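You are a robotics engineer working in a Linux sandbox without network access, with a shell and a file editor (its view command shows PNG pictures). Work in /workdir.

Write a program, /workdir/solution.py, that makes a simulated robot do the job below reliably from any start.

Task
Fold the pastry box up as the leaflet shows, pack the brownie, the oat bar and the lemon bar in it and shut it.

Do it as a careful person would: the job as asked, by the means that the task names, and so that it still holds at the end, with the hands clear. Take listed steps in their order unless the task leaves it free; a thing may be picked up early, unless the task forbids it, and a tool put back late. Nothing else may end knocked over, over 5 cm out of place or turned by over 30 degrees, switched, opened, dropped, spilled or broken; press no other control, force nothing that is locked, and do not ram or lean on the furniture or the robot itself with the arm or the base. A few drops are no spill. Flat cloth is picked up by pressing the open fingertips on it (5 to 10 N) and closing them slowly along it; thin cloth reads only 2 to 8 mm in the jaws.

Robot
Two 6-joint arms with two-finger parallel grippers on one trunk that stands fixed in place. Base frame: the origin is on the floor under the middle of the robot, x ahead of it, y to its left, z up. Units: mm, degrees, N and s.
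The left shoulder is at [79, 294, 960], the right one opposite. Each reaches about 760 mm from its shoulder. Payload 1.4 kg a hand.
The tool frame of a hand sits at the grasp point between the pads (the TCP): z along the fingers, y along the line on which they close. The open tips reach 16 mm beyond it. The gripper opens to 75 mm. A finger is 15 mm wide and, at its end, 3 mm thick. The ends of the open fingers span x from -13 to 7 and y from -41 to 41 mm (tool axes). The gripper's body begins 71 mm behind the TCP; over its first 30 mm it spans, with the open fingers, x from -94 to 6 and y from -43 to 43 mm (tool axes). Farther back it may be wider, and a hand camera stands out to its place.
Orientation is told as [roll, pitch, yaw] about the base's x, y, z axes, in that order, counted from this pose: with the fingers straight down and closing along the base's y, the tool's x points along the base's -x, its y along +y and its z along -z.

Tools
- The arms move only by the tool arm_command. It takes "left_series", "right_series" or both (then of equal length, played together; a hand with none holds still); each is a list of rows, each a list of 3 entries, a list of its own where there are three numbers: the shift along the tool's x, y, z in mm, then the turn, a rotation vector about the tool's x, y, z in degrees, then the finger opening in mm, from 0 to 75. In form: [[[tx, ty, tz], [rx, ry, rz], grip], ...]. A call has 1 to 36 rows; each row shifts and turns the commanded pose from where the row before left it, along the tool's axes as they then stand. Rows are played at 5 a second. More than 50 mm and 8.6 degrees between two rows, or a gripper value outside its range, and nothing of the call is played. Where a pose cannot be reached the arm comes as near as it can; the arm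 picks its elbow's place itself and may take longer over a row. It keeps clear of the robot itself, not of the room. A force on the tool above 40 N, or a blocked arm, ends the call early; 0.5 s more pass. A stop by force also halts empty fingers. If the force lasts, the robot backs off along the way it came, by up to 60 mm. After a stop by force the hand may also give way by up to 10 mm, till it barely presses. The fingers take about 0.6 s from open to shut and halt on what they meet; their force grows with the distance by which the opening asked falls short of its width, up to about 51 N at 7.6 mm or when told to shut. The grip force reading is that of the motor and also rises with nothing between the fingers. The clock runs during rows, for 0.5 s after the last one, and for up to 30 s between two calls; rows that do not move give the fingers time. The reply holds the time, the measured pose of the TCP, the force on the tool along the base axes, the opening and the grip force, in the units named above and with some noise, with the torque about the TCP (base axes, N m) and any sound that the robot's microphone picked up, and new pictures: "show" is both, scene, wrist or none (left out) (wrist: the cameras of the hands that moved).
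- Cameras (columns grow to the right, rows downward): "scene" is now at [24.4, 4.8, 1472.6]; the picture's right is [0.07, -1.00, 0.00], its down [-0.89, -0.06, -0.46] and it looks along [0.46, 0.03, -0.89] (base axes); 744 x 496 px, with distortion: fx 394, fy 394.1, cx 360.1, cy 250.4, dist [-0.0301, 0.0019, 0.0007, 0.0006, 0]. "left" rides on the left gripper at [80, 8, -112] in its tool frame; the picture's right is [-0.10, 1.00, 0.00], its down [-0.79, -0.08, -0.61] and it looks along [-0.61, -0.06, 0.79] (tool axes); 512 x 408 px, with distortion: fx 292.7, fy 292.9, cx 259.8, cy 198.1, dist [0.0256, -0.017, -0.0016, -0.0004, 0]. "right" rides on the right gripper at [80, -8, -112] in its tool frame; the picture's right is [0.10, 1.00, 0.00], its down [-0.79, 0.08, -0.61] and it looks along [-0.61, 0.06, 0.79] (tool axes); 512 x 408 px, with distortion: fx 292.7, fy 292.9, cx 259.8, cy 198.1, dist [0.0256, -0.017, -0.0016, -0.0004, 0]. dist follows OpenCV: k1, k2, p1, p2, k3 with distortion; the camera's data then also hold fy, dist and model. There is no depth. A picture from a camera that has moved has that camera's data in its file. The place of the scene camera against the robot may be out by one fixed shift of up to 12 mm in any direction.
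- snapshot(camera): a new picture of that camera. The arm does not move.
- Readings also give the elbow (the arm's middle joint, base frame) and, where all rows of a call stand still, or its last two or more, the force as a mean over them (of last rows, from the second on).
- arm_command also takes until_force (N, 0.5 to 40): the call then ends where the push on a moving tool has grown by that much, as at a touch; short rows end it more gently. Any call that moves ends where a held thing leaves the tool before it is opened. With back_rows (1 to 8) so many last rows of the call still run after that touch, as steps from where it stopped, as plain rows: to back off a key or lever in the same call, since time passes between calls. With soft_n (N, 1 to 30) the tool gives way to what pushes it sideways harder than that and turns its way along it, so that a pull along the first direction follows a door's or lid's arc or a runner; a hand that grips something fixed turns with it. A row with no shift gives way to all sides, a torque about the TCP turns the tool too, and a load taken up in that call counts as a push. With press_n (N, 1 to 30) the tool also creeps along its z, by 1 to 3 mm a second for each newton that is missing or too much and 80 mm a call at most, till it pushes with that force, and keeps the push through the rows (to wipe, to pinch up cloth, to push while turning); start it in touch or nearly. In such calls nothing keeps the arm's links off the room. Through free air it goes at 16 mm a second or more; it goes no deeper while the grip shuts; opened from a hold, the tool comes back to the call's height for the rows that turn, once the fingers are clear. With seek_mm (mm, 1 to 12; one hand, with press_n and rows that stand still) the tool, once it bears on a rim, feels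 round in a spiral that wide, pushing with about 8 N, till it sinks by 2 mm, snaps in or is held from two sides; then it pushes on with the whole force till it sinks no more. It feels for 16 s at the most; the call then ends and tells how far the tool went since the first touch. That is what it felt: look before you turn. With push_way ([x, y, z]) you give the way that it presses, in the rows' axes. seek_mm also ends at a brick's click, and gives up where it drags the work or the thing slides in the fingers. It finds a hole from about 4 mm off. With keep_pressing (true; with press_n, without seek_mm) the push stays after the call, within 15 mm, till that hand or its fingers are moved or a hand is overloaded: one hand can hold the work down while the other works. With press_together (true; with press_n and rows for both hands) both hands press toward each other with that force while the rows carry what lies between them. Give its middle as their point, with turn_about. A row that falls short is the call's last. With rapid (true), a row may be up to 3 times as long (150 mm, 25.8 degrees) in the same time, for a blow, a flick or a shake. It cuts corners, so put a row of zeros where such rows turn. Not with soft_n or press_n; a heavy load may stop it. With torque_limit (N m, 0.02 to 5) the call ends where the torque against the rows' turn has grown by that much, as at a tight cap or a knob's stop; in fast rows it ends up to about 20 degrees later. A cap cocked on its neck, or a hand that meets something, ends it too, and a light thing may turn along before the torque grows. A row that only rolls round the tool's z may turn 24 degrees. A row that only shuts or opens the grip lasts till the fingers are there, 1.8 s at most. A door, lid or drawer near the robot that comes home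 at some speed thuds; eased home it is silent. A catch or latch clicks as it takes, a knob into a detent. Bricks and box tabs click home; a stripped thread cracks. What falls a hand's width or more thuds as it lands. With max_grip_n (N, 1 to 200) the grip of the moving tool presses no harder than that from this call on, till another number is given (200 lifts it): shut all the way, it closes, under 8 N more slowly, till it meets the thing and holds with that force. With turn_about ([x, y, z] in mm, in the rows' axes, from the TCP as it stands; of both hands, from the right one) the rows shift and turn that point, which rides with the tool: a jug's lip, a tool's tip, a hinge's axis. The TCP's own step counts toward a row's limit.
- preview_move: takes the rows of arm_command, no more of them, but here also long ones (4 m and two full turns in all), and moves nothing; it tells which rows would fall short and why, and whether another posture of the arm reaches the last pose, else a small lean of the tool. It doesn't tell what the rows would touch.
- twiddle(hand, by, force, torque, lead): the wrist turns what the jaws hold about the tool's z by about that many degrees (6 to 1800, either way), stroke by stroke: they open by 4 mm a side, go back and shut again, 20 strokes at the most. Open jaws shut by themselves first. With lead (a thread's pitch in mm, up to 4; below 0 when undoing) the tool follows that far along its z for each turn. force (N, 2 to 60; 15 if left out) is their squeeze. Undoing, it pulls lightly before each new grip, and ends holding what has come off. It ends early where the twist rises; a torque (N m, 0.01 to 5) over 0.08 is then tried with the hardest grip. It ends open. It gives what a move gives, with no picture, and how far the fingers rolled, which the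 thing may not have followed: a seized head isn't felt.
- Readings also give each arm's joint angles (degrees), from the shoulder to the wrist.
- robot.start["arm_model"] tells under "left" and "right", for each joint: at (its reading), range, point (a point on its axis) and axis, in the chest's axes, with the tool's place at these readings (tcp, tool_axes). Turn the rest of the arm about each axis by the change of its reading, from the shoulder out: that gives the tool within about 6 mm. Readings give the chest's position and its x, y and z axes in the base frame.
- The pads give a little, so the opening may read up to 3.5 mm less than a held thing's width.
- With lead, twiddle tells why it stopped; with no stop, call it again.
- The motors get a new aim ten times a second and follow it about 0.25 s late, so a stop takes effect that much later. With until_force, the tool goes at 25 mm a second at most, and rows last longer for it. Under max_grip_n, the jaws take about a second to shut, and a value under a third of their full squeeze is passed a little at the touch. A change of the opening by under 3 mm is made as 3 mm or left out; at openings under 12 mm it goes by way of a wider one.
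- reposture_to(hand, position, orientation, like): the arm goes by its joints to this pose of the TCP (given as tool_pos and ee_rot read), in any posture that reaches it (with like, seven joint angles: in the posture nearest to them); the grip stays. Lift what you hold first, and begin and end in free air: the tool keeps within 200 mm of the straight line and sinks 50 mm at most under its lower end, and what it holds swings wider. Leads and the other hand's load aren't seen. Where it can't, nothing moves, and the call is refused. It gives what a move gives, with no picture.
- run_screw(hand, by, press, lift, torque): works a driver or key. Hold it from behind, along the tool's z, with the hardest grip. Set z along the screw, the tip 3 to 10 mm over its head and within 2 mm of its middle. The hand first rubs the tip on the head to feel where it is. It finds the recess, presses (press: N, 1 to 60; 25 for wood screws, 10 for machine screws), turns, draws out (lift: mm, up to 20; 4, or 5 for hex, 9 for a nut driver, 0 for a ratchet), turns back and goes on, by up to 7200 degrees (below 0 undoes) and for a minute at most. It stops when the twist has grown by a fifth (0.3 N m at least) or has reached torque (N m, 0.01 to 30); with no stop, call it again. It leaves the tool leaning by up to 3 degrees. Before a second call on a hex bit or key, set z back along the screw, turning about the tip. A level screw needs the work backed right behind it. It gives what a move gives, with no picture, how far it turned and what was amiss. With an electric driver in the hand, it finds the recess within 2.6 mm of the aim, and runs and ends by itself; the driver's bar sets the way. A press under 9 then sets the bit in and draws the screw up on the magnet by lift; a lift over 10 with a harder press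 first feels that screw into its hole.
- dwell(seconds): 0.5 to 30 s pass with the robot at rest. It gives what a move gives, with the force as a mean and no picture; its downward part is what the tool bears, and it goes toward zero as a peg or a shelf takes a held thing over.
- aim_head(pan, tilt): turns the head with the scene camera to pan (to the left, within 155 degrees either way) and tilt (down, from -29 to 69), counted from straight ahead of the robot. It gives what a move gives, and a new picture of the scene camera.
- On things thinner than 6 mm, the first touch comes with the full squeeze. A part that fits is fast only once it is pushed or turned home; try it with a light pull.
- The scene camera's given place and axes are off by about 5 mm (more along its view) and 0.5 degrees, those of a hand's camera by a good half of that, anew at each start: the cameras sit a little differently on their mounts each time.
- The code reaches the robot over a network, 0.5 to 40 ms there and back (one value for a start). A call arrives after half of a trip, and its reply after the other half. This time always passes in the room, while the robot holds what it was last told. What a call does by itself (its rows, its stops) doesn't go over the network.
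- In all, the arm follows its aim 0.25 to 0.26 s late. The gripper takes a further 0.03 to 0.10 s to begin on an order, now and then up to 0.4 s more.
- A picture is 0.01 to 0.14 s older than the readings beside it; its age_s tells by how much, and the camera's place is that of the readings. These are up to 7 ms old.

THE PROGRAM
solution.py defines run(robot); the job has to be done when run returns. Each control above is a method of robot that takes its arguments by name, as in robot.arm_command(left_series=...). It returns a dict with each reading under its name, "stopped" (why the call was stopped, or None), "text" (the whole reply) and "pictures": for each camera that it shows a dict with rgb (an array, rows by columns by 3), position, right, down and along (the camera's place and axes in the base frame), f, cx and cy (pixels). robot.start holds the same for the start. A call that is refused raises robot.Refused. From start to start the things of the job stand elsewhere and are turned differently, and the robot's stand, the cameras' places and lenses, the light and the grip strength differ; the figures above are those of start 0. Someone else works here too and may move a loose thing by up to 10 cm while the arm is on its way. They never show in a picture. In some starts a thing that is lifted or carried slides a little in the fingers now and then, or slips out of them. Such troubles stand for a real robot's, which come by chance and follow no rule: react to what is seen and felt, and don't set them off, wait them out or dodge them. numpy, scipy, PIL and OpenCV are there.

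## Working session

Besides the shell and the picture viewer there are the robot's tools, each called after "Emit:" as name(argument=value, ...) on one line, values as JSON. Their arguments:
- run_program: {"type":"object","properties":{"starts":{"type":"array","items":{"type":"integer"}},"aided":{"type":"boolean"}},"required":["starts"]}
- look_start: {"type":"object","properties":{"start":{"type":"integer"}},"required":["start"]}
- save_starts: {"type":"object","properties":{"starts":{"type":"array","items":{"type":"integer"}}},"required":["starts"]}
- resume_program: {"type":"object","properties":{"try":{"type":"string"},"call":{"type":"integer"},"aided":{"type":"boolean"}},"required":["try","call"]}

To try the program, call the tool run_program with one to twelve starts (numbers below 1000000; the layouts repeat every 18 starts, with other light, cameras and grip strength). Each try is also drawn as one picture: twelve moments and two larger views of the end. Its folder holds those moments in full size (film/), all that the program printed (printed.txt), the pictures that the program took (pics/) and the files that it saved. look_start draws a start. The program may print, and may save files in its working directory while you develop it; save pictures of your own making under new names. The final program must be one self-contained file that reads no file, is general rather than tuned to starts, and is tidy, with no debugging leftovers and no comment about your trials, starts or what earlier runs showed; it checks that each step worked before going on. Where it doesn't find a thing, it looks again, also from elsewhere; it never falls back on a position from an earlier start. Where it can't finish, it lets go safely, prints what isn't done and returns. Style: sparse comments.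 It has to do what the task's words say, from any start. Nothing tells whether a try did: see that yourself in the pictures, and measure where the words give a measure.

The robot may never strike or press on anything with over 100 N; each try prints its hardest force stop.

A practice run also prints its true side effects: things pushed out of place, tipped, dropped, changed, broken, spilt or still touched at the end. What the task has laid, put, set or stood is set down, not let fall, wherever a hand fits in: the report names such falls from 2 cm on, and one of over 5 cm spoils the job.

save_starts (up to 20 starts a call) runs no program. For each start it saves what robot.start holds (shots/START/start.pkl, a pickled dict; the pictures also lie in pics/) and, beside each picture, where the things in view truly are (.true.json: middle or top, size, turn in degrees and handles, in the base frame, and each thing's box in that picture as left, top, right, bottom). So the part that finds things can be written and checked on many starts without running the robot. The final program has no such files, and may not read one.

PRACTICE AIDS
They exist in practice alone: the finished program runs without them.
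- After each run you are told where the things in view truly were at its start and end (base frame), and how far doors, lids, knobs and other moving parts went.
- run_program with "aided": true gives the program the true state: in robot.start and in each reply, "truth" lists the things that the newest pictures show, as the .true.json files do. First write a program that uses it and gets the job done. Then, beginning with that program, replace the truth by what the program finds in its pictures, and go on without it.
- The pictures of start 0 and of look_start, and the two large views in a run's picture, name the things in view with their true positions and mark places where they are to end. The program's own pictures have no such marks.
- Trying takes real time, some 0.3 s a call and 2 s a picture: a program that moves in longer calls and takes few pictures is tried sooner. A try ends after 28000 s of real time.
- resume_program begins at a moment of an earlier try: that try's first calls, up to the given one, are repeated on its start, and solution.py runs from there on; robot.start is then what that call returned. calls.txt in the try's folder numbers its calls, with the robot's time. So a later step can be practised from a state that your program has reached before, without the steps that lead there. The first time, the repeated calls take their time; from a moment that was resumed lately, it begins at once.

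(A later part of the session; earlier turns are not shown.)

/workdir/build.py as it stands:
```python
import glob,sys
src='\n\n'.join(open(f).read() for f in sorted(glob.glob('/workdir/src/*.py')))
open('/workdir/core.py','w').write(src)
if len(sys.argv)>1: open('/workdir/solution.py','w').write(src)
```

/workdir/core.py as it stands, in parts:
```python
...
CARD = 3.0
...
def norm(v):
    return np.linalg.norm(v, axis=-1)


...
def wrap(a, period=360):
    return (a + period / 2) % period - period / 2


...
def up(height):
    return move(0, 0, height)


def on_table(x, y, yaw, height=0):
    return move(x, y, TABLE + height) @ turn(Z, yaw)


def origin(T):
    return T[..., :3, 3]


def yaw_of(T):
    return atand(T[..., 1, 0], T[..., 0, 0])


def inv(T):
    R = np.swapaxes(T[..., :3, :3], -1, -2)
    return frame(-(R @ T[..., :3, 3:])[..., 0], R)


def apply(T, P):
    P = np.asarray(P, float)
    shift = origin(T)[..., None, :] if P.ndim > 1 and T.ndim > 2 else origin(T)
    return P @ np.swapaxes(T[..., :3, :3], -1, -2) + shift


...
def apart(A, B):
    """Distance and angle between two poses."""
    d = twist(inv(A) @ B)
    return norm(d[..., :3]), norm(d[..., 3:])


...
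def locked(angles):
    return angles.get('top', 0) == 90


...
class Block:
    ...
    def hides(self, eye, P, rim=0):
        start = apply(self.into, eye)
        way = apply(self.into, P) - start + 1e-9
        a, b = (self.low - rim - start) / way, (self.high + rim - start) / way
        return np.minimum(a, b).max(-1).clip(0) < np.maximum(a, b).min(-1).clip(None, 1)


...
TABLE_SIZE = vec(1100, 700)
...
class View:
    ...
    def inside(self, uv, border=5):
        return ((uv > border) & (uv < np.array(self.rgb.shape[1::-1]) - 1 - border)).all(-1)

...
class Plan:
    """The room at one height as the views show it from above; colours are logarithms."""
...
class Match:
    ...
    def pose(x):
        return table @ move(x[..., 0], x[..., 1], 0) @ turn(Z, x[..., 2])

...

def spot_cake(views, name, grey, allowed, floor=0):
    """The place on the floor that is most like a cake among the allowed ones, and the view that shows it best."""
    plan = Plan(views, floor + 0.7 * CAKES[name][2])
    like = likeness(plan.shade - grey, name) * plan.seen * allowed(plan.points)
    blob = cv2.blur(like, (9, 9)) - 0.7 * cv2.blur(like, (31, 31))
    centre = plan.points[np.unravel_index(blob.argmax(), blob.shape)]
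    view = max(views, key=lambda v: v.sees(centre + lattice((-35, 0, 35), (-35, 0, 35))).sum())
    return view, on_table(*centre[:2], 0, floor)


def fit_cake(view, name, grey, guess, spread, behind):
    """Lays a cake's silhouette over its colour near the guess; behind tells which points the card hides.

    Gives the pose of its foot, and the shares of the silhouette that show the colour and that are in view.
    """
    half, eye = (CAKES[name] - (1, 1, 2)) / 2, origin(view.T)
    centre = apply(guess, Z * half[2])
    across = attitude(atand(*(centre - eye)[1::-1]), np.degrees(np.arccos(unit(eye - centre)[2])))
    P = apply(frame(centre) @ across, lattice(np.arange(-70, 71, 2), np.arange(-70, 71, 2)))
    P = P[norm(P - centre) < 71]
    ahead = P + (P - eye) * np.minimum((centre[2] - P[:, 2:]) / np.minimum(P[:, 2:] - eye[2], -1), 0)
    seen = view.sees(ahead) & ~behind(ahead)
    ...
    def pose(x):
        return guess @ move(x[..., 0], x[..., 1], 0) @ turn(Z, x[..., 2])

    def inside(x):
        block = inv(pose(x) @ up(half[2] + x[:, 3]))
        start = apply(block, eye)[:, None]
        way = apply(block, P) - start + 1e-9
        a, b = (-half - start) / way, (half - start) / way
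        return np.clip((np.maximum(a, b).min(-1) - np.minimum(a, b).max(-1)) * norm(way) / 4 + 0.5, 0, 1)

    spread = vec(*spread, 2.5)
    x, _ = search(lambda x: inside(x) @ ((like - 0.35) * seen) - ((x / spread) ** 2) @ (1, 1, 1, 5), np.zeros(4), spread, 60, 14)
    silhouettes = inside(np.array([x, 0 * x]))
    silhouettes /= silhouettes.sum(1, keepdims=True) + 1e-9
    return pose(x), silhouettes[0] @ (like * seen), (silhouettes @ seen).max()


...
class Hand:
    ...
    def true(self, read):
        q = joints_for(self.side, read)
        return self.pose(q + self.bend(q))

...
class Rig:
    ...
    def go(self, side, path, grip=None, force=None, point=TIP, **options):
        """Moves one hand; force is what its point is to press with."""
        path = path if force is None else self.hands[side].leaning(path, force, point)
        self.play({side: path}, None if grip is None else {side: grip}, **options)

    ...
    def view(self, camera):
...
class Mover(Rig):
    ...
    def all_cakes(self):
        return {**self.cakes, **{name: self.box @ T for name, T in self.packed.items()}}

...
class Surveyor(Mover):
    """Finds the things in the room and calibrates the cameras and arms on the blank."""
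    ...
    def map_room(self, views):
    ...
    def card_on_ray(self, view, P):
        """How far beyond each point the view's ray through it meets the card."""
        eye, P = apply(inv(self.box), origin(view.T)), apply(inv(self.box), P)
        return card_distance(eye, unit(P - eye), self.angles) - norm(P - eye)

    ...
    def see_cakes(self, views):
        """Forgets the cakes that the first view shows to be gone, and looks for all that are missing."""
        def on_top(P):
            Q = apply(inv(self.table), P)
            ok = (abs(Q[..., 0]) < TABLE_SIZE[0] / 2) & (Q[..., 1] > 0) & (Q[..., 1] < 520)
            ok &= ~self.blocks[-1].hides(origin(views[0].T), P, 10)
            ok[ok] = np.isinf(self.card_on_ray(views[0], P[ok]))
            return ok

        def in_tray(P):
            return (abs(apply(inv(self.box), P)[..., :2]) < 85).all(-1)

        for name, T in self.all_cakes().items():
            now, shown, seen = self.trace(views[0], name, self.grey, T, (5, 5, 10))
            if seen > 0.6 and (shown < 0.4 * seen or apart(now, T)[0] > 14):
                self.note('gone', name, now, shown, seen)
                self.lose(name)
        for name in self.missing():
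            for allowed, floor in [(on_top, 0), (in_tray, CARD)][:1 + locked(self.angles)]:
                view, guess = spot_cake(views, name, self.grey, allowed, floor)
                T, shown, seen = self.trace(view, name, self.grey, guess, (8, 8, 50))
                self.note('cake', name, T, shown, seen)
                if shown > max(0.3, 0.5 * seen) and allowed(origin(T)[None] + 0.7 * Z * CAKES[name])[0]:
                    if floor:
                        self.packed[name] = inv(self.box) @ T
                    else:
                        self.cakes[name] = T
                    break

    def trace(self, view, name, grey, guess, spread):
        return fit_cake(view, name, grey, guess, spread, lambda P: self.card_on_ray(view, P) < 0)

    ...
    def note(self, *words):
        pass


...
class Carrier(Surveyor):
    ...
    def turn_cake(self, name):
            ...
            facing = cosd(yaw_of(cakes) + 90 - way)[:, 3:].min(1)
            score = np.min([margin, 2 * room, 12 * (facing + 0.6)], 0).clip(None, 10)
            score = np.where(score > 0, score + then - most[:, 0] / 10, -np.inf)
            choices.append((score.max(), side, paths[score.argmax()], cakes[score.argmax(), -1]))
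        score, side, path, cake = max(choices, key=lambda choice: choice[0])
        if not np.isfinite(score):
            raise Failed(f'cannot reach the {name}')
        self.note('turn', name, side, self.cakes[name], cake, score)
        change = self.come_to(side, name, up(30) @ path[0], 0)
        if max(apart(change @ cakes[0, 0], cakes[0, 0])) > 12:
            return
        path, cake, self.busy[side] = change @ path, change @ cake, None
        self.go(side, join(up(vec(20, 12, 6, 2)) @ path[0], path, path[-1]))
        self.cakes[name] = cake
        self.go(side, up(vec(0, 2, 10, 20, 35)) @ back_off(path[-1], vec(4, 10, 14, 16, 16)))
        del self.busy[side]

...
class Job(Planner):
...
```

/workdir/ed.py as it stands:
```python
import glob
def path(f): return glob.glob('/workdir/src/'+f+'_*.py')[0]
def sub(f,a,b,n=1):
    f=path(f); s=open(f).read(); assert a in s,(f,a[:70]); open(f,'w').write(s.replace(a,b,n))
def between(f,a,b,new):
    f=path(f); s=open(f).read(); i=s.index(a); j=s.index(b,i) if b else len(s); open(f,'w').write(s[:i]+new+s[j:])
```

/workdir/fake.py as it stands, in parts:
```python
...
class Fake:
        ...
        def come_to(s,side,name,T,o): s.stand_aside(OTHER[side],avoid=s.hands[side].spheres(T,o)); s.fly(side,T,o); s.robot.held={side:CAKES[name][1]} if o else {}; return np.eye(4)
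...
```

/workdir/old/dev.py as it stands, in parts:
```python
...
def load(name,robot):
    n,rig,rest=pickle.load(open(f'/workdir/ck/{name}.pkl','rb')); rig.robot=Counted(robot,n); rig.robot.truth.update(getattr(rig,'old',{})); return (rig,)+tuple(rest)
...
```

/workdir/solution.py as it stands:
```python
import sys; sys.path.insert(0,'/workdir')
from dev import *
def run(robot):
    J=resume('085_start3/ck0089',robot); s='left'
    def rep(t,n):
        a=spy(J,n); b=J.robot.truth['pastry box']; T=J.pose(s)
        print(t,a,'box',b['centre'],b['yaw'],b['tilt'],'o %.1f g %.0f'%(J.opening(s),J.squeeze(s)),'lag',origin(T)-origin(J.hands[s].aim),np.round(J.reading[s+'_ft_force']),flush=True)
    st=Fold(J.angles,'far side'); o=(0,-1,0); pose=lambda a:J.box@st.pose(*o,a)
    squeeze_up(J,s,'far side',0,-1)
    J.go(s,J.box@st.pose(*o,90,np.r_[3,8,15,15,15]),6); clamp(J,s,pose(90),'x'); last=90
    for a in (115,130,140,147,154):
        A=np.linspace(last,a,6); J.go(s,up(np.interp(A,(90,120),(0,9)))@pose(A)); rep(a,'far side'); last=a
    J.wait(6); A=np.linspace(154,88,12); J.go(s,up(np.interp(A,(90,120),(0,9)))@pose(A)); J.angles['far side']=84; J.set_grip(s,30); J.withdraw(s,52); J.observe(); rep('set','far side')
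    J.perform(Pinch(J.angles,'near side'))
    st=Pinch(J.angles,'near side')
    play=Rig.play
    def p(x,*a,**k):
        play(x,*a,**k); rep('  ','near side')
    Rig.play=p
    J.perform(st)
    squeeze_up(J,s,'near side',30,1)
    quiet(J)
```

```bash
cd /workdir; cat > e1.py <<'E'
from ed import *
sub('h',"""        change = self.come_to(side, name, up(30) @ path[0], 0)
        if max(apart(change @ cakes[0, 0], cakes[0, 0])) > 12:""","""        change = self.come_to(side, name, up(30) @ path[0], 0)
        if max(apart(change @ cake, cake)) > 14:""")
E
python3 e1.py; python3 build.py; cat > e2.py <<'E'
from dev import *
import glob,json
from fake import Fake
np.set_printoptions(precision=1)
out=[]
for s in list(range(18))+list(range(100,118)):
    class R: start=pickle.load(open(f'shots/{s}/start.pkl','rb'))
    J=Job(R); core.Surveyor.note=lambda s,*w:log.append(w); log=[]
    v=J.view('scene'); J.eye=v.T
    tr={t['name']:t for t in json.load(open(f'shots/{s}/pics/000_scene.true.json'))['things']}
    try: J.map_room([v])
    except Exception as e: print(s,'EXC',e); continue
    line=''
    for w in log:
        if w[0]=='cake' and w[1] in tr:
            t=tr[w[1]]; d=norm(origin(w[2])[:2]-t['centre'][:2]); dy=wrap(yaw_of(w[2])-t['yaw'],90 if w[1]=='brownie' else 180)
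            line+=' %s %s d%3.0f y%3.0f %.2f/%.2f |'%(w[1][:3],'+' if w[1] in J.cakes else '-',d,dy,w[3],w[4])
    print(s,line,flush=True)
E
timeout 570 python3 e2.py
```

```text
0  bro + d  7 y  4 0.85/1.00 | oat + d  7 y  0 0.83/1.00 | lem + d  8 y -2 0.88/1.00 |
1  bro + d  7 y  7 0.73/1.00 | oat + d  9 y  0 0.70/0.83 | lem + d  5 y  0 0.89/1.00 |
2  bro - d383 y-21 0.12/0.80 | oat - d  9 y 81 0.30/0.64 | lem + d 14 y -1 0.89/0.98 |
3  bro + d 14 y  1 0.54/0.87 | oat + d 14 y  1 0.73/1.00 | lem - d245 y 90 0.29/1.00 |
4  bro + d288 y-44 0.82/1.00 | oat + d  8 y -2 0.76/1.00 | lem + d  5 y -1 0.78/1.00 |
5  bro + d  2 y  7 0.80/1.00 | oat + d  3 y -4 0.78/1.00 | lem + d  7 y -4 0.88/1.00 |
6  bro + d  8 y  6 0.76/1.00 | oat - d269 y 50 0.15/1.00 | lem - d156 y 86 0.00/1.00 |
7  bro + d  7 y -7 0.72/1.00 | oat + d 13 y  5 0.77/1.00 | lem + d 13 y  3 0.82/1.00 |
8  bro - d401 y 16 0.11/1.00 | oat - d907 y-55 0.08/0.59 | lem + d 16 y  1 0.88/1.00 |
9  bro - d223 y 23 0.08/0.88 | oat + d  9 y -2 0.77/1.00 | lem - d 19 y 20 0.71/0.99 |
10  bro + d  9 y  3 0.81/1.00 | oat + d 17 y  1 0.76/1.00 | lem + d  9 y  1 0.91/1.00 |
11  bro + d 13 y -1 0.85/1.00 | oat + d  7 y  6 0.77/1.00 | lem + d 10 y  0 0.86/1.00 |
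12  bro + d  9 y -7 0.82/1.00 | oat + d  6 y  1 0.80/1.00 | lem + d  9 y -1 0.88/1.00 |
13  bro + d 10 y  2 0.87/1.00 | oat + d 10 y -1 0.81/1.00 | lem + d 10 y  1 0.91/1.00 |
14  bro + d 10 y  0 0.67/0.84 | oat - d1036 y 41 0.35/0.94 | lem + d 12 y  4 0.92/1.00 |
15  bro + d 12 y  3 0.82/1.00 | oat + d 12 y -5 0.78/1.00 | lem + d 12 y  3 0.90/1.00 |
16  bro - d 11 y  2 0.35/0.82 | oat + d  6 y -2 0.78/1.00 | lem + d  6 y -3 0.87/1.00 |
17  bro + d  7 y  0 0.70/0.90 | oat - d392 y  5 0.31/0.89 | lem + d  7 y  1 0.89/1.00 |
100  bro + d  5 y  2 0.84/1.00 | oat + d  9 y -2 0.81/1.00 | lem + d  5 y  1 0.90/1.00 |
101  bro + d  4 y -3 0.84/1.00 | oat + d  7 y  1 0.80/1.00 | lem + d  8 y  1 0.89/1.00 |
102  bro + d 12 y -2 0.81/1.00 | oat + d 14 y  1 0.79/1.00 | lem + d 13 y  1 0.87/1.00 |
103  bro + d  9 y  3 0.84/1.00 | oat + d 11 y -1 0.82/1.00 | lem - d  8 y-87 0.23/0.65 |
104  bro + d 13 y -4 0.81/1.00 | oat + d 15 y -2 0.81/1.00 | lem + d 16 y  2 0.89/1.00 |
105  bro - d  3 y  0 0.40/0.82 | oat - d 19 y 65 0.29/0.84 | lem - d167 y 30 0.03/0.85 |
106  bro - d 18 y 10 0.65/1.00 | oat - d167 y 87 0.04/1.00 | lem + d 22 y  0 0.84/1.00 |
107  bro + d  6 y -1 0.58/0.97 | oat - d  5 y 18 0.32/0.89 | lem + d  9 y  2 0.90/1.00 |
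108  bro + d  9 y  1 0.75/0.89 | oat - d925 y-40 0.36/1.00 | lem + d  8 y -1 0.86/1.00 |
109  bro + d  3 y -1 0.56/0.87 | oat + d  4 y -0 0.48/0.86 | lem + d  6 y  2 0.91/1.00 |
110  bro - d657 y 26 0.06/0.80 | oat - d  3 y -1 0.17/0.51 | lem + d  2 y -3 0.83/1.00 |
111  bro + d 11 y -1 0.78/1.00 | oat - d 20 y -2 0.69/1.00 | lem - d231 y-71 0.22/1.00 |
112  bro + d  2 y -5 0.84/1.00 | oat + d  2 y -1 0.81/1.00 | lem + d  2 y  2 0.90/1.00 |
113  bro + d 12 y  9 0.74/1.00 | oat + d  8 y -2 0.79/1.00 | lem + d 15 y -1 0.85/1.00 |
114  bro + d  4 y -1 0.73/0.95 | oat - d591 y-89 0.18/0.84 | lem - d587 y -8 0.24/0.94 |
115  bro + d  0 y -8 0.74/1.00 | oat + d  2 y  3 0.81/1.00 | lem + d  7 y -2 0.81/1.00 |
116  bro - d410 y 14 0.12/1.00 | oat - d 10 y 32 0.24/0.87 | lem + d  7 y  2 0.90/1.00 |
117  bro - d  5 y 13 0.23/0.62 | oat + d  9 y  7 0.77/1.00 | lem + d  6 y -0 0.92/1.00 |
```

```bash
cd /workdir; cat > e1.py <<'E'
from ed import *
sub('e',"    def inside(x):\n        block = inv(pose(x) @ up(half[2]","    def inside(x, half=half, middle=half[2]):\n        block = inv(pose(x) @ up(middle")
between('e',"    silhouettes = inside(",None,"""    (fitted, guessed), wider = inside(np.array([x, 0 * x])), inside(x[None], half + (12, 12, 3))[0]
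    fitted, guessed, ring = (area / (area.sum() + 1e-9) for area in (fitted, guessed, wider - fitted))
    return pose(x), (fitted - ring) @ (like * seen), max(fitted @ seen, guessed @ seen)
""")
sub('e',"Gives the pose of its foot, and the shares of the silhouette that show the colour and that are in view.","Gives the pose of its foot, how well the silhouette stands out, and the share of it that is in view.")
E
python3 e1.py; python3 build.py; sed -i 's/for s in list(range(18))+list(range(100,118)):/for s in (0,1,4,9,14,17,106,108,111,109):/' e2.py; timeout 570 python3 e2.py; python3 cv.py 'runs/08[45]*' | awk '{print $1,$2,$(NF-12),$(NF-11)}' | head -0;  python3 cv.py 'runs/08[45]*' | grep -o "0\.[0-9][0-9] [01]\.[0-9][0-9]" | tr '\n' ','
```

```text
0  bro + d  7 y  4 0.85/1.00 | oat + d  7 y  0 0.83/1.00 | lem + d  8 y -2 0.86/1.00 |
1  bro + d  7 y  7 0.73/1.00 | oat + d  9 y  0 0.70/0.83 | lem + d  5 y  0 0.87/1.00 |
4  bro - d288 y-44 0.37/1.00 | oat + d  8 y -2 0.76/1.00 | lem + d  5 y -1 0.71/1.00 |
9  bro - d223 y 23 0.05/0.88 | oat + d  9 y -2 0.77/1.00 | lem - d 19 y 20 0.60/0.99 |
14  bro + d 10 y  0 0.67/0.84 | oat - d1036 y 41 0.22/0.94 | lem + d 12 y  4 0.86/1.00 |
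17  bro + d  7 y  0 0.70/0.90 | oat - d392 y  5 0.27/0.89 | lem + d  7 y  1 0.85/1.00 |
106  bro - d 18 y 10 0.65/1.00 | oat - d167 y 87 0.03/1.00 | lem + d 22 y  0 0.78/1.00 |
108  bro + d  9 y  1 0.75/0.89 | oat - d925 y-40 0.13/1.00 | lem + d  8 y -1 0.84/1.00 |
111  bro + d 11 y -1 0.78/1.00 | oat - d 20 y -2 0.59/1.00 | lem - d231 y-71 0.20/1.00 |
109  bro + d  3 y -1 0.56/0.87 | oat + d  4 y -0 0.46/0.86 | lem + d  6 y  2 0.87/1.00 |
0.88 1.00,0.86 1.00,0.80 1.00,0.88 1.00,0.83 1.00,0.80 1.00,0.72 1.00,0.68 1.00,0.74 1.00,0.72 1.00,0.86 1.00,0.73 1.00,0.72 1.00,0.64 1.00,0.86 0.99,0.70 1.00,
```

```bash
cd /workdir; cat > e1.py <<'E'
from ed import *
between('g',"        def on_top(P):","        for name, T in self.all_cakes().items():\n            now",'''        def in_tray(P):
            return (abs(apply(inv(self.box), P)[..., :2]) < 85).all(-1)

        def possible(P):
            Q = apply(inv(self.table), P)
            ok = (abs(Q[..., 0]) < TABLE_SIZE[0] / 2) & (Q[..., 1] > 0) & (Q[..., 1] < 520) | in_tray(P)
            ok &= ~self.blocks[-1].hides(origin(views[0].T), P, 10)
            ok[ok] = self.card_on_ray(views[0], P[ok]) > 0
            return ok

''')
between('g',"            for allowed, floor in","    def trace(",'''            view, guess = spot_cake(views, name, self.grey, possible)
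            T, shown, seen = self.trace(view, name, self.grey, guess, (8, 8, 50))
            self.note('cake', name, T, shown, seen)
            if shown < max(0.3, 0.45 * seen):
                continue
            if in_tray(origin(T)) and locked(self.angles):
                self.packed[name] = inv(self.box) @ up(CARD) @ T
            else:
                self.cakes[name] = T

''')
sub('e','''def spot_cake(views, name, grey, allowed, floor=0):
    """The place on the floor that''','''def spot_cake(views, name, grey, allowed):
    """The place that''')
sub('e',"Plan(views, floor + 0.7 *","Plan(views, 0.7 *")
sub('e',"on_table(*centre[:2], 0, floor)","on_table(*centre[:2], 0)")
E
python3 e1.py; python3 build.py; sed -i 's/for s in (0,1,4,9,14,17,106,108,111,109):/for s in (0,2,3,4,6,8,9,14,17,106,108,111,114,116):/' e2.py; timeout 570 python3 e2.py
```

```text
0  bro + d  7 y  4 0.85/1.00 | oat + d  7 y  0 0.83/1.00 | lem + d  8 y -2 0.86/1.00 |
2  bro - d383 y-21 0.10/0.80 | oat - d  9 y 81 0.29/0.64 | lem + d 14 y -1 0.82/0.98 |
3  bro + d 14 y  1 0.54/0.87 | oat + d 14 y  1 0.72/1.00 | lem - d245 y 90 0.24/1.00 |
4  bro - d288 y-44 0.37/1.00 | oat + d  8 y -2 0.76/1.00 | lem + d  5 y -1 0.71/1.00 |
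6  bro + d  8 y  6 0.76/1.00 | oat - d269 y 50 0.12/1.00 | lem - d353 y-70 0.01/1.00 |
8  bro - d401 y 16 0.10/1.00 | oat - d907 y-55 0.08/0.59 | lem + d 16 y  1 0.87/1.00 |
9  bro - d223 y 23 0.05/0.88 | oat + d  9 y -2 0.77/1.00 | lem + d 19 y 20 0.60/0.99 |
14  bro + d 10 y  0 0.67/0.84 | oat - d1036 y 41 0.22/0.94 | lem + d 12 y  4 0.86/1.00 |
17  bro + d  7 y  0 0.70/0.90 | oat - d392 y  5 0.27/0.89 | lem + d  7 y  1 0.85/1.00 |
106  bro + d 18 y 10 0.65/1.00 | oat - d167 y 87 0.03/1.00 | lem + d 22 y  0 0.78/1.00 |
108  bro + d  9 y  1 0.75/0.89 | oat - d925 y-40 0.13/1.00 | lem + d  8 y -1 0.84/1.00 |
111  bro + d 11 y -1 0.78/1.00 | oat + d 20 y -2 0.59/1.00 | lem - d231 y-71 0.20/1.00 |
114  bro + d  4 y -1 0.73/0.95 | oat - d591 y-89 0.13/0.84 | lem - d279 y-79 0.01/1.00 |
116  bro - d410 y 14 0.11/1.00 | oat - d 10 y 32 0.24/0.87 | lem + d  7 y  2 0.88/1.00 |
```

```bash
cd /workdir; cat > solution.py <<'E'
import sys; sys.path.insert(0,'/workdir')
from dev import *
def run(robot): go(robot,None,4)
E
```

```text
(no output)
```

Emit:
run_program(starts=[0,3,4,9], aided=true)

```text
start 0: the program crashed; ended at 436 s after 191 calls; force stops 0; side effects: bake box is still touched; bake box left side is still touched; picture: runs/088_start0/film.png
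truly, at the start (base frame, mm): pastry box middle [336.0, 138.0, 741.0], turned 28.0 degrees; brownie middle [632.0, -76.0, 752.0], turned -35.0 degrees; pastry box inside top [336.0, 139.0, 743.0], turned 28.0 degrees; oat bar middle [499.0, -116.0, 751.0], turned -102.0 degrees; lemon bar middle [603.0, 98.0, 750.0], turned 63.0 degrees; pastry box back wall middle [279.0, 248.0, 741.0], turned to -0.0 degrees (shut 90.0, open 0.0); pastry box right side middle [442.0, 193.0, 741.0], turned to 0.0 degrees (shut 90.0, open 0.0); pastry box right back ear middle [385.0, 301.0, 741.0], turned to 0.0 degrees (shut 90.0, open 0.0); pastry box left side middle [231.0, 82.0, 741.0], turned to 0.0 degrees (shut 90.0, open 0.0); pastry box left back ear middle [174.0, 191.0, 741.0], turned to 0.0 degrees (shut 90.0, open 0.0); pastry box front wall middle [394.0, 27.0, 741.0], turned to -0.0 degrees (shut 90.0, open 0.0); pastry box lid middle [224.0, 353.0, 741.0], turned to 0.0 degrees (shut 90.0, open 0.0); pastry box right front ear middle [499.0, 84.0, 741.0], turned to -0.0 degrees (shut 90.0, open 0.0); pastry box right lid wing middle [318.0, 407.0, 741.0], turned to 0.0 degrees (shut 90.0, open 0.0); pastry box wall top middle [408.0, 0.0, 741.0], turned to -0.0 degrees (shut 90.0, open 0.0); pastry box left front ear middle [288.0, -26.0, 741.0], turned to -0.0 degrees (shut 90.0, open 0.0)
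truly, at the end (base frame, mm): pastry box middle [329.0, 134.0, 742.0], turned 27.0 degrees; brownie middle [632.0, -76.0, 752.0], turned -35.0 degrees; pastry box inside top [329.0, 135.0, 743.0], turned 27.0 degrees; oat bar middle [499.0, -116.0, 751.0], turned -102.0 degrees; lemon bar middle [603.0, 98.0, 750.0], turned 63.0 degrees; pastry box left side middle [226.0, 82.0, 755.0], turned to 29.7 degrees (shut 90.0, open 0.0); pastry box left front ear middle [281.0, -28.0, 755.0], turned to 0.0 degrees (shut 90.0, open 0.0); pastry box front wall middle [385.0, 23.0, 742.0], turned to 0.0 degrees (shut 90.0, open 0.0); pastry box left back ear middle [171.0, 191.0, 755.0], turned to 0.1 degrees (shut 90.0, open 0.0); pastry box wall top middle [399.0, -5.0, 742.0], turned to -0.0 degrees (shut 90.0, open 0.0); pastry box back wall middle [274.0, 245.0, 742.0], turned to 0.0 degrees (shut 90.0, open 0.0); pastry box inner wall middle [413.0, -32.0, 742.0], turned to 0.0 degrees (shut 90.0, open 0.0); pastry box right side middle [412.0, 175.0, 769.0], turned to 87.8 degrees (shut 90.0, open 0.0); pastry box right front ear middle [474.0, 70.0, 769.0], turned to -15.1 degrees (shut 90.0, open 0.0); pastry box right back ear middle [364.0, 287.0, 769.0], turned to -15.4 degrees (shut 90.0, open 0.0); pastry box lid middle [220.0, 351.0, 742.0], turned to -0.0 degrees (shut 90.0, open 0.0)
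truly, parts that move: pastry box back wall turns from 90 (shut) to 0 (open) degrees: -0 at the start, -0 to -0 on the way, 0 at the end; pastry box right side turns from 90 (shut) to 0 (open) degrees: 0 at the start, 0 to 149.3 on the way, 87.8 at the end; pastry box right back ear turns from 90 (shut) to 0 (open) degrees: 0 at the start, -32.9 to 0 on the way, -15.4 at the end; pastry box left side turns from 90 (shut) to 0 (open) degrees: 0 at the start, 0 to 55.6 on the way, 29.7 at the end; pastry box left back ear turns from 90 (shut) to 0 (open) degrees: 0 at the start, 0 to 0.1 on the way, 0.1 at the end; pastry box front wall turns from 90 (shut) to 0 (open) degrees: -0 at the start, -0 to -0 on the way, 0 at the end; pastry box lid turns from 90 (shut) to 0 (open) degrees: 0 at the start, 0 to 0 on the way, -0 at the end; pastry box right front ear turns from 90 (shut) to 0 (open) degrees: -0 at the start, -32.5 to -0 on the way, -15.1 at the end
Traceback (most recent call last):
  File "solution.py", line 3, in run
    def run(robot): go(robot,None,4)
                    ~~^^^^^^^^^^^^^^
  File "/workdir/dev.py", line 128, in go
    def go(*a): to_file(); _go(*a)
                           ~~~^^^^
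  File "/workdir/dev.py", line 102, in go
    try: J.work(); print('ALL DONE')
         ~~~~~~^^
  File "/workdir/core.py", line 2609, in work
    if not self.advance():
           ~~~~~~~~~~~~^^
  File "/workdir/dev.py", line 84, in advance
    return _adv(s)
  File "/workdir/core.py", line 2561, in advance
    self.perform(step)
    ~~~~~~~~~~~~^^^^^^
  File "/workdir/core.py", line 2009, in perform
    loose = step.do(self, side, *step.options[option])
  File "/workdir/core.py", line 2058, in do
    job.go(side, pose(0, [width - 4] * 6), width - 16, press)
                 ~~~~^^^^^^^^^^^^^^^^^^^^
  File "/workdir/core.py", line 2052, in pose
    return job.box @ self.pose(along, flip, lean, opening)
                     ~~~~~~~~~^^^^^^^^^^^^^^^^^^^^^^^^^^^^
  File "/workdir/core.py", line 2046, in pose
    return self.crease @ jaws(on_panel(along, lean, self.root, CARD / 2), lean - np.degrees(2.7 / opening), opening, flip)
                                                                                            ~~~~^~~~~~~~~
TypeError: unsupported operand type(s) for /: 'float' and 'list'

start 3: the program crashed; ended at 403 s after 177 calls; force stops 0; side effects: bake box is still touched; bake box left side is still touched; picture: runs/088_start3/film.png
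truly, at the start (base frame, mm): pastry box middle [392.0, 137.0, 741.0], turned 23.0 degrees; brownie middle [585.0, 1.0, 752.0], turned 2.0 degrees; pastry box inside top [392.0, 138.0, 743.0], turned 23.0 degrees; oat bar middle [650.0, 108.0, 751.0], turned 114.0 degrees; lemon bar middle [565.0, -116.0, 750.0], turned 11.0 degrees; pastry box back wall middle [344.0, 251.0, 741.0], turned to -0.0 degrees (shut 90.0, open 0.0); pastry box left back ear middle [235.0, 203.0, 741.0], turned to 0.0 degrees (shut 90.0, open 0.0); pastry box left side middle [282.0, 90.0, 741.0], turned to 0.0 degrees (shut 90.0, open 0.0); pastry box left front ear middle [330.0, -23.0, 741.0], turned to -0.0 degrees (shut 90.0, open 0.0); pastry box right back ear middle [455.0, 296.0, 741.0], turned to 0.0 degrees (shut 90.0, open 0.0); pastry box lid middle [298.0, 361.0, 741.0], turned to 0.0 degrees (shut 90.0, open 0.0); pastry box right side middle [502.0, 183.0, 741.0], turned to 0.0 degrees (shut 90.0, open 0.0); pastry box left lid wing middle [196.0, 322.0, 741.0], turned to 0.0 degrees (shut 90.0, open 0.0); pastry box right lid wing middle [397.0, 406.0, 741.0], turned to 0.0 degrees (shut 90.0, open 0.0); pastry box front wall middle [440.0, 22.0, 741.0], turned to -0.0 degrees (shut 90.0, open 0.0); pastry box wall top middle [452.0, -7.0, 741.0], turned to -0.0 degrees (shut 90.0, open 0.0)
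truly, at the end (base frame, mm): pastry box middle [388.0, 135.0, 741.0], turned 22.0 degrees; brownie middle [585.0, 1.0, 752.0], turned 2.0 degrees; pastry box inside top [388.0, 137.0, 743.0], turned 22.0 degrees; oat bar middle [650.0, 108.0, 751.0], turned 114.0 degrees; lemon bar middle [565.0, -116.0, 750.0], turned 11.0 degrees; pastry box left side middle [282.0, 93.0, 757.0], turned to 34.2 degrees (shut 90.0, open 0.0); pastry box left back ear middle [237.0, 207.0, 757.0], turned to 0.3 degrees (shut 90.0, open 0.0); pastry box back wall middle [342.0, 251.0, 742.0], turned to 0.0 degrees (shut 90.0, open 0.0); pastry box left front ear middle [327.0, -21.0, 757.0], turned to 0.0 degrees (shut 90.0, open 0.0); pastry box front wall middle [434.0, 20.0, 742.0], turned to 0.0 degrees (shut 90.0, open 0.0); pastry box right side middle [474.0, 169.0, 769.0], turned to 88.0 degrees (shut 90.0, open 0.0); pastry box left lid wing middle [196.0, 325.0, 742.0], turned to 0.5 degrees (shut 90.0, open 0.0); pastry box wall top middle [445.0, -9.0, 742.0], turned to -0.0 degrees (shut 90.0, open 0.0); pastry box lid middle [299.0, 362.0, 742.0], turned to -0.0 degrees (shut 90.0, open 0.0); pastry box inner wall middle [456.0, -37.0, 742.0], turned to -0.0 degrees (shut 90.0, open 0.0); pastry box right front ear middle [526.0, 59.0, 769.0], turned to -15.3 degrees (shut 90.0, open 0.0)
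truly, parts that move: pastry box back wall turns from 90 (shut) to 0 (open) degrees: -0 at the start, -0 to 0.2 on the way, 0 at the end; pastry box left back ear turns from 90 (shut) to 0 (open) degrees: 0 at the start, 0 to 0.3 on the way, 0.3 at the end; pastry box left side turns from 90 (shut) to 0 (open) degrees: 0 at the start, 0 to 64.3 on the way, 34.2 at the end; pastry box left front ear turns from 90 (shut) to 0 (open) degrees: -0 at the start, -0 to 0.1 on the way, 0 at the end; pastry box right back ear turns from 90 (shut) to 0 (open) degrees: 0 at the start, -33.3 to 0 on the way, -15.6 at the end; pastry box lid turns from 90 (shut) to 0 (open) degrees: 0 at the start, 0 to 0 on the way, -0 at the end; pastry box right side turns from 90 (shut) to 0 (open) degrees: 0 at the start, 0 to 149.4 on the way, 88 at the end; pastry box left lid wing turns from 90 (shut) to 0 (open) degrees: 0 at the start, 0 to 0.5 on the way, 0.5 at the end
Traceback (most recent call last):
  File "solution.py", line 3, in run
    def run(robot): go(robot,None,4)
                    ~~^^^^^^^^^^^^^^
  File "/workdir/dev.py", line 128, in go
    def go(*a): to_file(); _go(*a)
                           ~~~^^^^
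  File "/workdir/dev.py", line 102, in go
    try: J.work(); print('ALL DONE')
         ~~~~~~^^
  File "/workdir/core.py", line 2609, in work
    if not self.advance():
           ~~~~~~~~~~~~^^
  File "/workdir/dev.py", line 84, in advance
    return _adv(s)
  File "/workdir/core.py", line 2561, in advance
    self.perform(step)
    ~~~~~~~~~~~~^^^^^^
  File "/workdir/core.py", line 2009, in perform
    loose = step.do(self, side, *step.options[option])
  File "/workdir/core.py", line 2058, in do
    job.go(side, pose(0, [width - 4] * 6), width - 16, press)
                 ~~~~^^^^^^^^^^^^^^^^^^^^
  File "/workdir/core.py", line 2052, in pose
    return job.box @ self.pose(along, flip, lean, opening)
                     ~~~~~~~~~^^^^^^^^^^^^^^^^^^^^^^^^^^^^
  File "/workdir/core.py", line 2046, in pose
    return self.crease @ jaws(on_panel(along, lean, self.root, CARD / 2), lean - np.degrees(2.7 / opening), opening, flip)
                                                                                            ~~~~^~~~~~~~~
TypeError: unsupported operand type(s) for /: 'float' and 'list'

start 4: the program ran to its end; ended at 630 s after 263 calls; force stops 0; side effects: none; picture: runs/088_start4/film.png
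truly, at the start (base frame, mm): pastry box middle [351.0, 167.0, 741.0], turned 32.0 degrees; brownie middle [517.0, -109.0, 752.0], turned -89.0 degrees; pastry box inside top [350.0, 168.0, 743.0], turned 32.0 degrees; oat bar middle [585.0, 28.0, 751.0], turned -85.0 degrees; lemon bar middle [698.0, 66.0, 750.0], turned -113.0 degrees; pastry box left front ear middle [314.0, 0.0, 741.0], turned to -0.0 degrees (shut 90.0, open 0.0); pastry box right side middle [452.0, 229.0, 741.0], turned to 0.0 degrees (shut 90.0, open 0.0); pastry box front wall middle [416.0, 61.0, 741.0], turned to -0.0 degrees (shut 90.0, open 0.0); pastry box left side middle [250.0, 104.0, 741.0], turned to 0.0 degrees (shut 90.0, open 0.0); pastry box back wall middle [286.0, 272.0, 741.0], turned to -0.0 degrees (shut 90.0, open 0.0); pastry box wall top middle [432.0, 35.0, 741.0], turned to -0.0 degrees (shut 90.0, open 0.0); pastry box inner wall middle [448.0, 9.0, 741.0], turned to -0.0 degrees (shut 90.0, open 0.0); pastry box right front ear middle [517.0, 125.0, 741.0], turned to -0.0 degrees (shut 90.0, open 0.0); pastry box right back ear middle [388.0, 333.0, 741.0], turned to 0.0 degrees (shut 90.0, open 0.0); pastry box left back ear middle [185.0, 208.0, 741.0], turned to 0.0 degrees (shut 90.0, open 0.0); pastry box lid middle [223.0, 374.0, 741.0], turned to 0.0 degrees (shut 90.0, open 0.0)
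truly, at the end (base frame, mm): pastry box middle [370.0, 251.0, 742.0], turned 65.0 degrees; brownie middle [517.0, -109.0, 752.0], turned -89.0 degrees; pastry box inside top [369.0, 252.0, 743.0], turned 65.0 degrees; oat bar middle [570.0, -176.0, 751.0], turned 122.0 degrees; lemon bar middle [698.0, 66.0, 750.0], turned -113.0 degrees; pastry box left side middle [329.0, 164.0, 769.0], turned to 79.1 degrees (shut 90.0, open 0.0); pastry box right side middle [411.0, 337.0, 769.0], turned to 83.2 degrees (shut 90.0, open 0.0); pastry box left back ear middle [216.0, 209.0, 767.0], turned to -14.0 degrees (shut 90.0, open 0.0); pastry box right back ear middle [304.0, 396.0, 768.0], turned to -14.9 degrees (shut 90.0, open 0.0); pastry box back wall middle [258.0, 304.0, 742.0], turned to 0.0 degrees (shut 90.0, open 0.0); pastry box left front ear middle [436.0, 106.0, 767.0], turned to -13.7 degrees (shut 90.0, open 0.0); pastry box right front ear middle [524.0, 290.0, 768.0], turned to -12.3 degrees (shut 90.0, open 0.0); pastry box front wall middle [483.0, 198.0, 742.0], turned to 0.1 degrees (shut 90.0, open 0.0); box leaflet middle [516.0, 449.0, 873.0], turned -43.0 degrees; pastry box wall top middle [511.0, 185.0, 742.0], turned to 0.1 degrees (shut 90.0, open 0.0); pastry box lid middle [150.0, 355.0, 742.0], turned to -0.1 degrees (shut 90.0, open 0.0)
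truly, parts that move: pastry box left front ear turns from 90 (shut) to 0 (open) degrees: -0 at the start, -29.7 to 0.3 on the way, -13.7 at the end; pastry box right side turns from 90 (shut) to 0 (open) degrees: 0 at the start, 0 to 149.1 on the way, 83.2 at the end; pastry box front wall turns from 90 (shut) to 0 (open) degrees: -0 at the start, -0 to 0.2 on the way, 0.1 at the end; pastry box left side turns from 90 (shut) to 0 (open) degrees: 0 at the start, 0 to 148.7 on the way, 79.1 at the end; pastry box back wall turns from 90 (shut) to 0 (open) degrees: -0 at the start, -0.4 to 0.1 on the way, 0 at the end; pastry box wall top turns from 90 (shut) to 0 (open) degrees: -0 at the start, -0 to 0.1 on the way, 0.1 at the end; pastry box inner wall turns from 90 (shut) to 0 (open) degrees: -0 at the start, -0 to -0 on the way, 0 at the end; pastry box right front ear turns from 90 (shut) to 0 (open) degrees: -0 at the start, -31.6 to -0 on the way, -12.3 at the end

start 9: the program crashed; ended at 432 s after 182 calls; force stops 0; side effects: bake box is still touched; bake box left side is still touched; picture: runs/088_start9/film.png
truly, at the start (base frame, mm): pastry box middle [325.0, 56.0, 741.0], turned 44.0 degrees; brownie middle [555.0, -131.0, 752.0], turned -48.0 degrees; pastry box inside top [324.0, 57.0, 743.0], turned 44.0 degrees; oat bar middle [572.0, 9.0, 751.0], turned -74.0 degrees; lemon bar middle [681.0, 84.0, 750.0], turned 59.0 degrees; pastry box left front ear middle [325.0, -115.0, 741.0], turned to -0.0 degrees (shut 90.0, open 0.0); pastry box back wall middle [238.0, 145.0, 741.0], turned to -0.0 degrees (shut 90.0, open 0.0); pastry box right side middle [410.0, 139.0, 741.0], turned to 0.0 degrees (shut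 90.0, open 0.0); pastry box right back ear middle [325.0, 227.0, 741.0], turned to 0.0 degrees (shut 90.0, open 0.0); pastry box left side middle [239.0, -27.0, 741.0], turned to -0.0 degrees (shut 90.0, open 0.0); pastry box front wall middle [411.0, -33.0, 741.0], turned to -0.0 degrees (shut 90.0, open 0.0); pastry box wall top middle [433.0, -55.0, 741.0], turned to -0.0 degrees (shut 90.0, open 0.0); pastry box inner wall middle [454.0, -77.0, 741.0], turned to -0.0 degrees (shut 90.0, open 0.0); pastry box lid middle [155.0, 231.0, 741.0], turned to 0.0 degrees (shut 90.0, open 0.0); pastry box right front ear middle [496.0, 51.0, 741.0], turned to -0.0 degrees (shut 90.0, open 0.0); pastry box right lid wing middle [231.0, 309.0, 741.0], turned to 0.0 degrees (shut 90.0, open 0.0)
truly, at the end (base frame, mm): pastry box middle [350.0, 130.0, 741.0], turned 41.0 degrees; brownie middle [555.0, -131.0, 752.0], turned -48.0 degrees; pastry box inside top [349.0, 132.0, 743.0], turned 41.0 degrees; oat bar middle [570.0, 172.0, 751.0], turned -41.0 degrees; lemon bar middle [681.0, 84.0, 750.0], turned 59.0 degrees; pastry box left side middle [264.0, 55.0, 757.0], turned to 35.0 degrees (shut 90.0, open 0.0); pastry box left back ear middle [184.0, 148.0, 757.0], turned to 0.0 degrees (shut 90.0, open 0.0); pastry box left front ear middle [345.0, -37.0, 757.0], turned to 0.2 degrees (shut 90.0, open 0.0); pastry box back wall middle [269.0, 224.0, 741.0], turned to 0.0 degrees (shut 90.0, open 0.0); pastry box front wall middle [432.0, 37.0, 742.0], turned to 0.0 degrees (shut 90.0, open 0.0); pastry box wall top middle [452.0, 13.0, 742.0], turned to -0.0 degrees (shut 90.0, open 0.0); pastry box right side middle [420.0, 191.0, 769.0], turned to 87.8 degrees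 (shut 90.0, open 0.0); pastry box inner wall middle [472.0, -9.0, 742.0], turned to 0.0 degrees (shut 90.0, open 0.0); pastry box right front ear middle [506.0, 105.0, 769.0], turned to -14.8 degrees (shut 90.0, open 0.0); pastry box lid middle [190.0, 313.0, 742.0], turned to -0.0 degrees (shut 90.0, open 0.0); box leaflet middle [541.0, 371.0, 873.0], turned -41.0 degrees
truly, parts that move: pastry box left front ear turns from 90 (shut) to 0 (open) degrees: -0 at the start, -0 to 0.2 on the way, 0.2 at the end; pastry box back wall turns from 90 (shut) to 0 (open) degrees: -0 at the start, -0 to -0 on the way, 0 at the end; pastry box right side turns from 90 (shut) to 0 (open) degrees: 0 at the start, 0 to 149.2 on the way, 87.8 at the end; pastry box right back ear turns from 90 (shut) to 0 (open) degrees: 0 at the start, -32.5 to 0 on the way, -15.1 at the end; pastry box left side turns from 90 (shut) to 0 (open) degrees: -0 at the start, -0 to 58.1 on the way, 35 at the end; pastry box front wall turns from 90 (shut) to 0 (open) degrees: -0 at the start, -0 to 0.2 on the way, 0 at the end; pastry box wall top turns from 90 (shut) to 0 (open) degrees: -0 at the start, -0 to -0 on the way, -0 at the end; pastry box inner wall turns from 90 (shut) to 0 (open) degrees: -0 at the start, -0 to -0 on the way, 0 at the end
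Traceback (most recent call last):
  File "solution.py", line 3, in run
    def run(robot): go(robot,None,4)
                    ~~^^^^^^^^^^^^^^
  File "/workdir/dev.py", line 128, in go
    def go(*a): to_file(); _go(*a)
                           ~~~^^^^
  File "/workdir/dev.py", line 102, in go
    try: J.work(); print('ALL DONE')
         ~~~~~~^^
  File "/workdir/core.py", line 2609, in work
    if not self.advance():
           ~~~~~~~~~~~~^^
  File "/workdir/dev.py", line 84, in advance
    return _adv(s)
  File "/workdir/core.py", line 2561, in advance
    self.perform(step)
    ~~~~~~~~~~~~^^^^^^
  File "/workdir/core.py", line 2009, in perform
    loose = step.do(self, side, *step.options[option])
  File "/workdir/core.py", line 2058, in do
    job.go(side, pose(0, [width - 4] * 6), width - 16, press)
                 ~~~~^^^^^^^^^^^^^^^^^^^^
  File "/workdir/core.py", line 2052, in pose
    return job.box @ self.pose(along, flip, lean, opening)
                     ~~~~~~~~~^^^^^^^^^^^^^^^^^^^^^^^^^^^^
  File "/workdir/core.py", line 2046, in pose
    return self.crease @ jaws(on_panel(along, lean, self.root, CARD / 2), lean - np.degrees(2.7 / opening), opening, flip)
                                                                                            ~~~~^~~~~~~~~
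TypeError: unsupported operand type(s) for /: 'float' and 'list'
```

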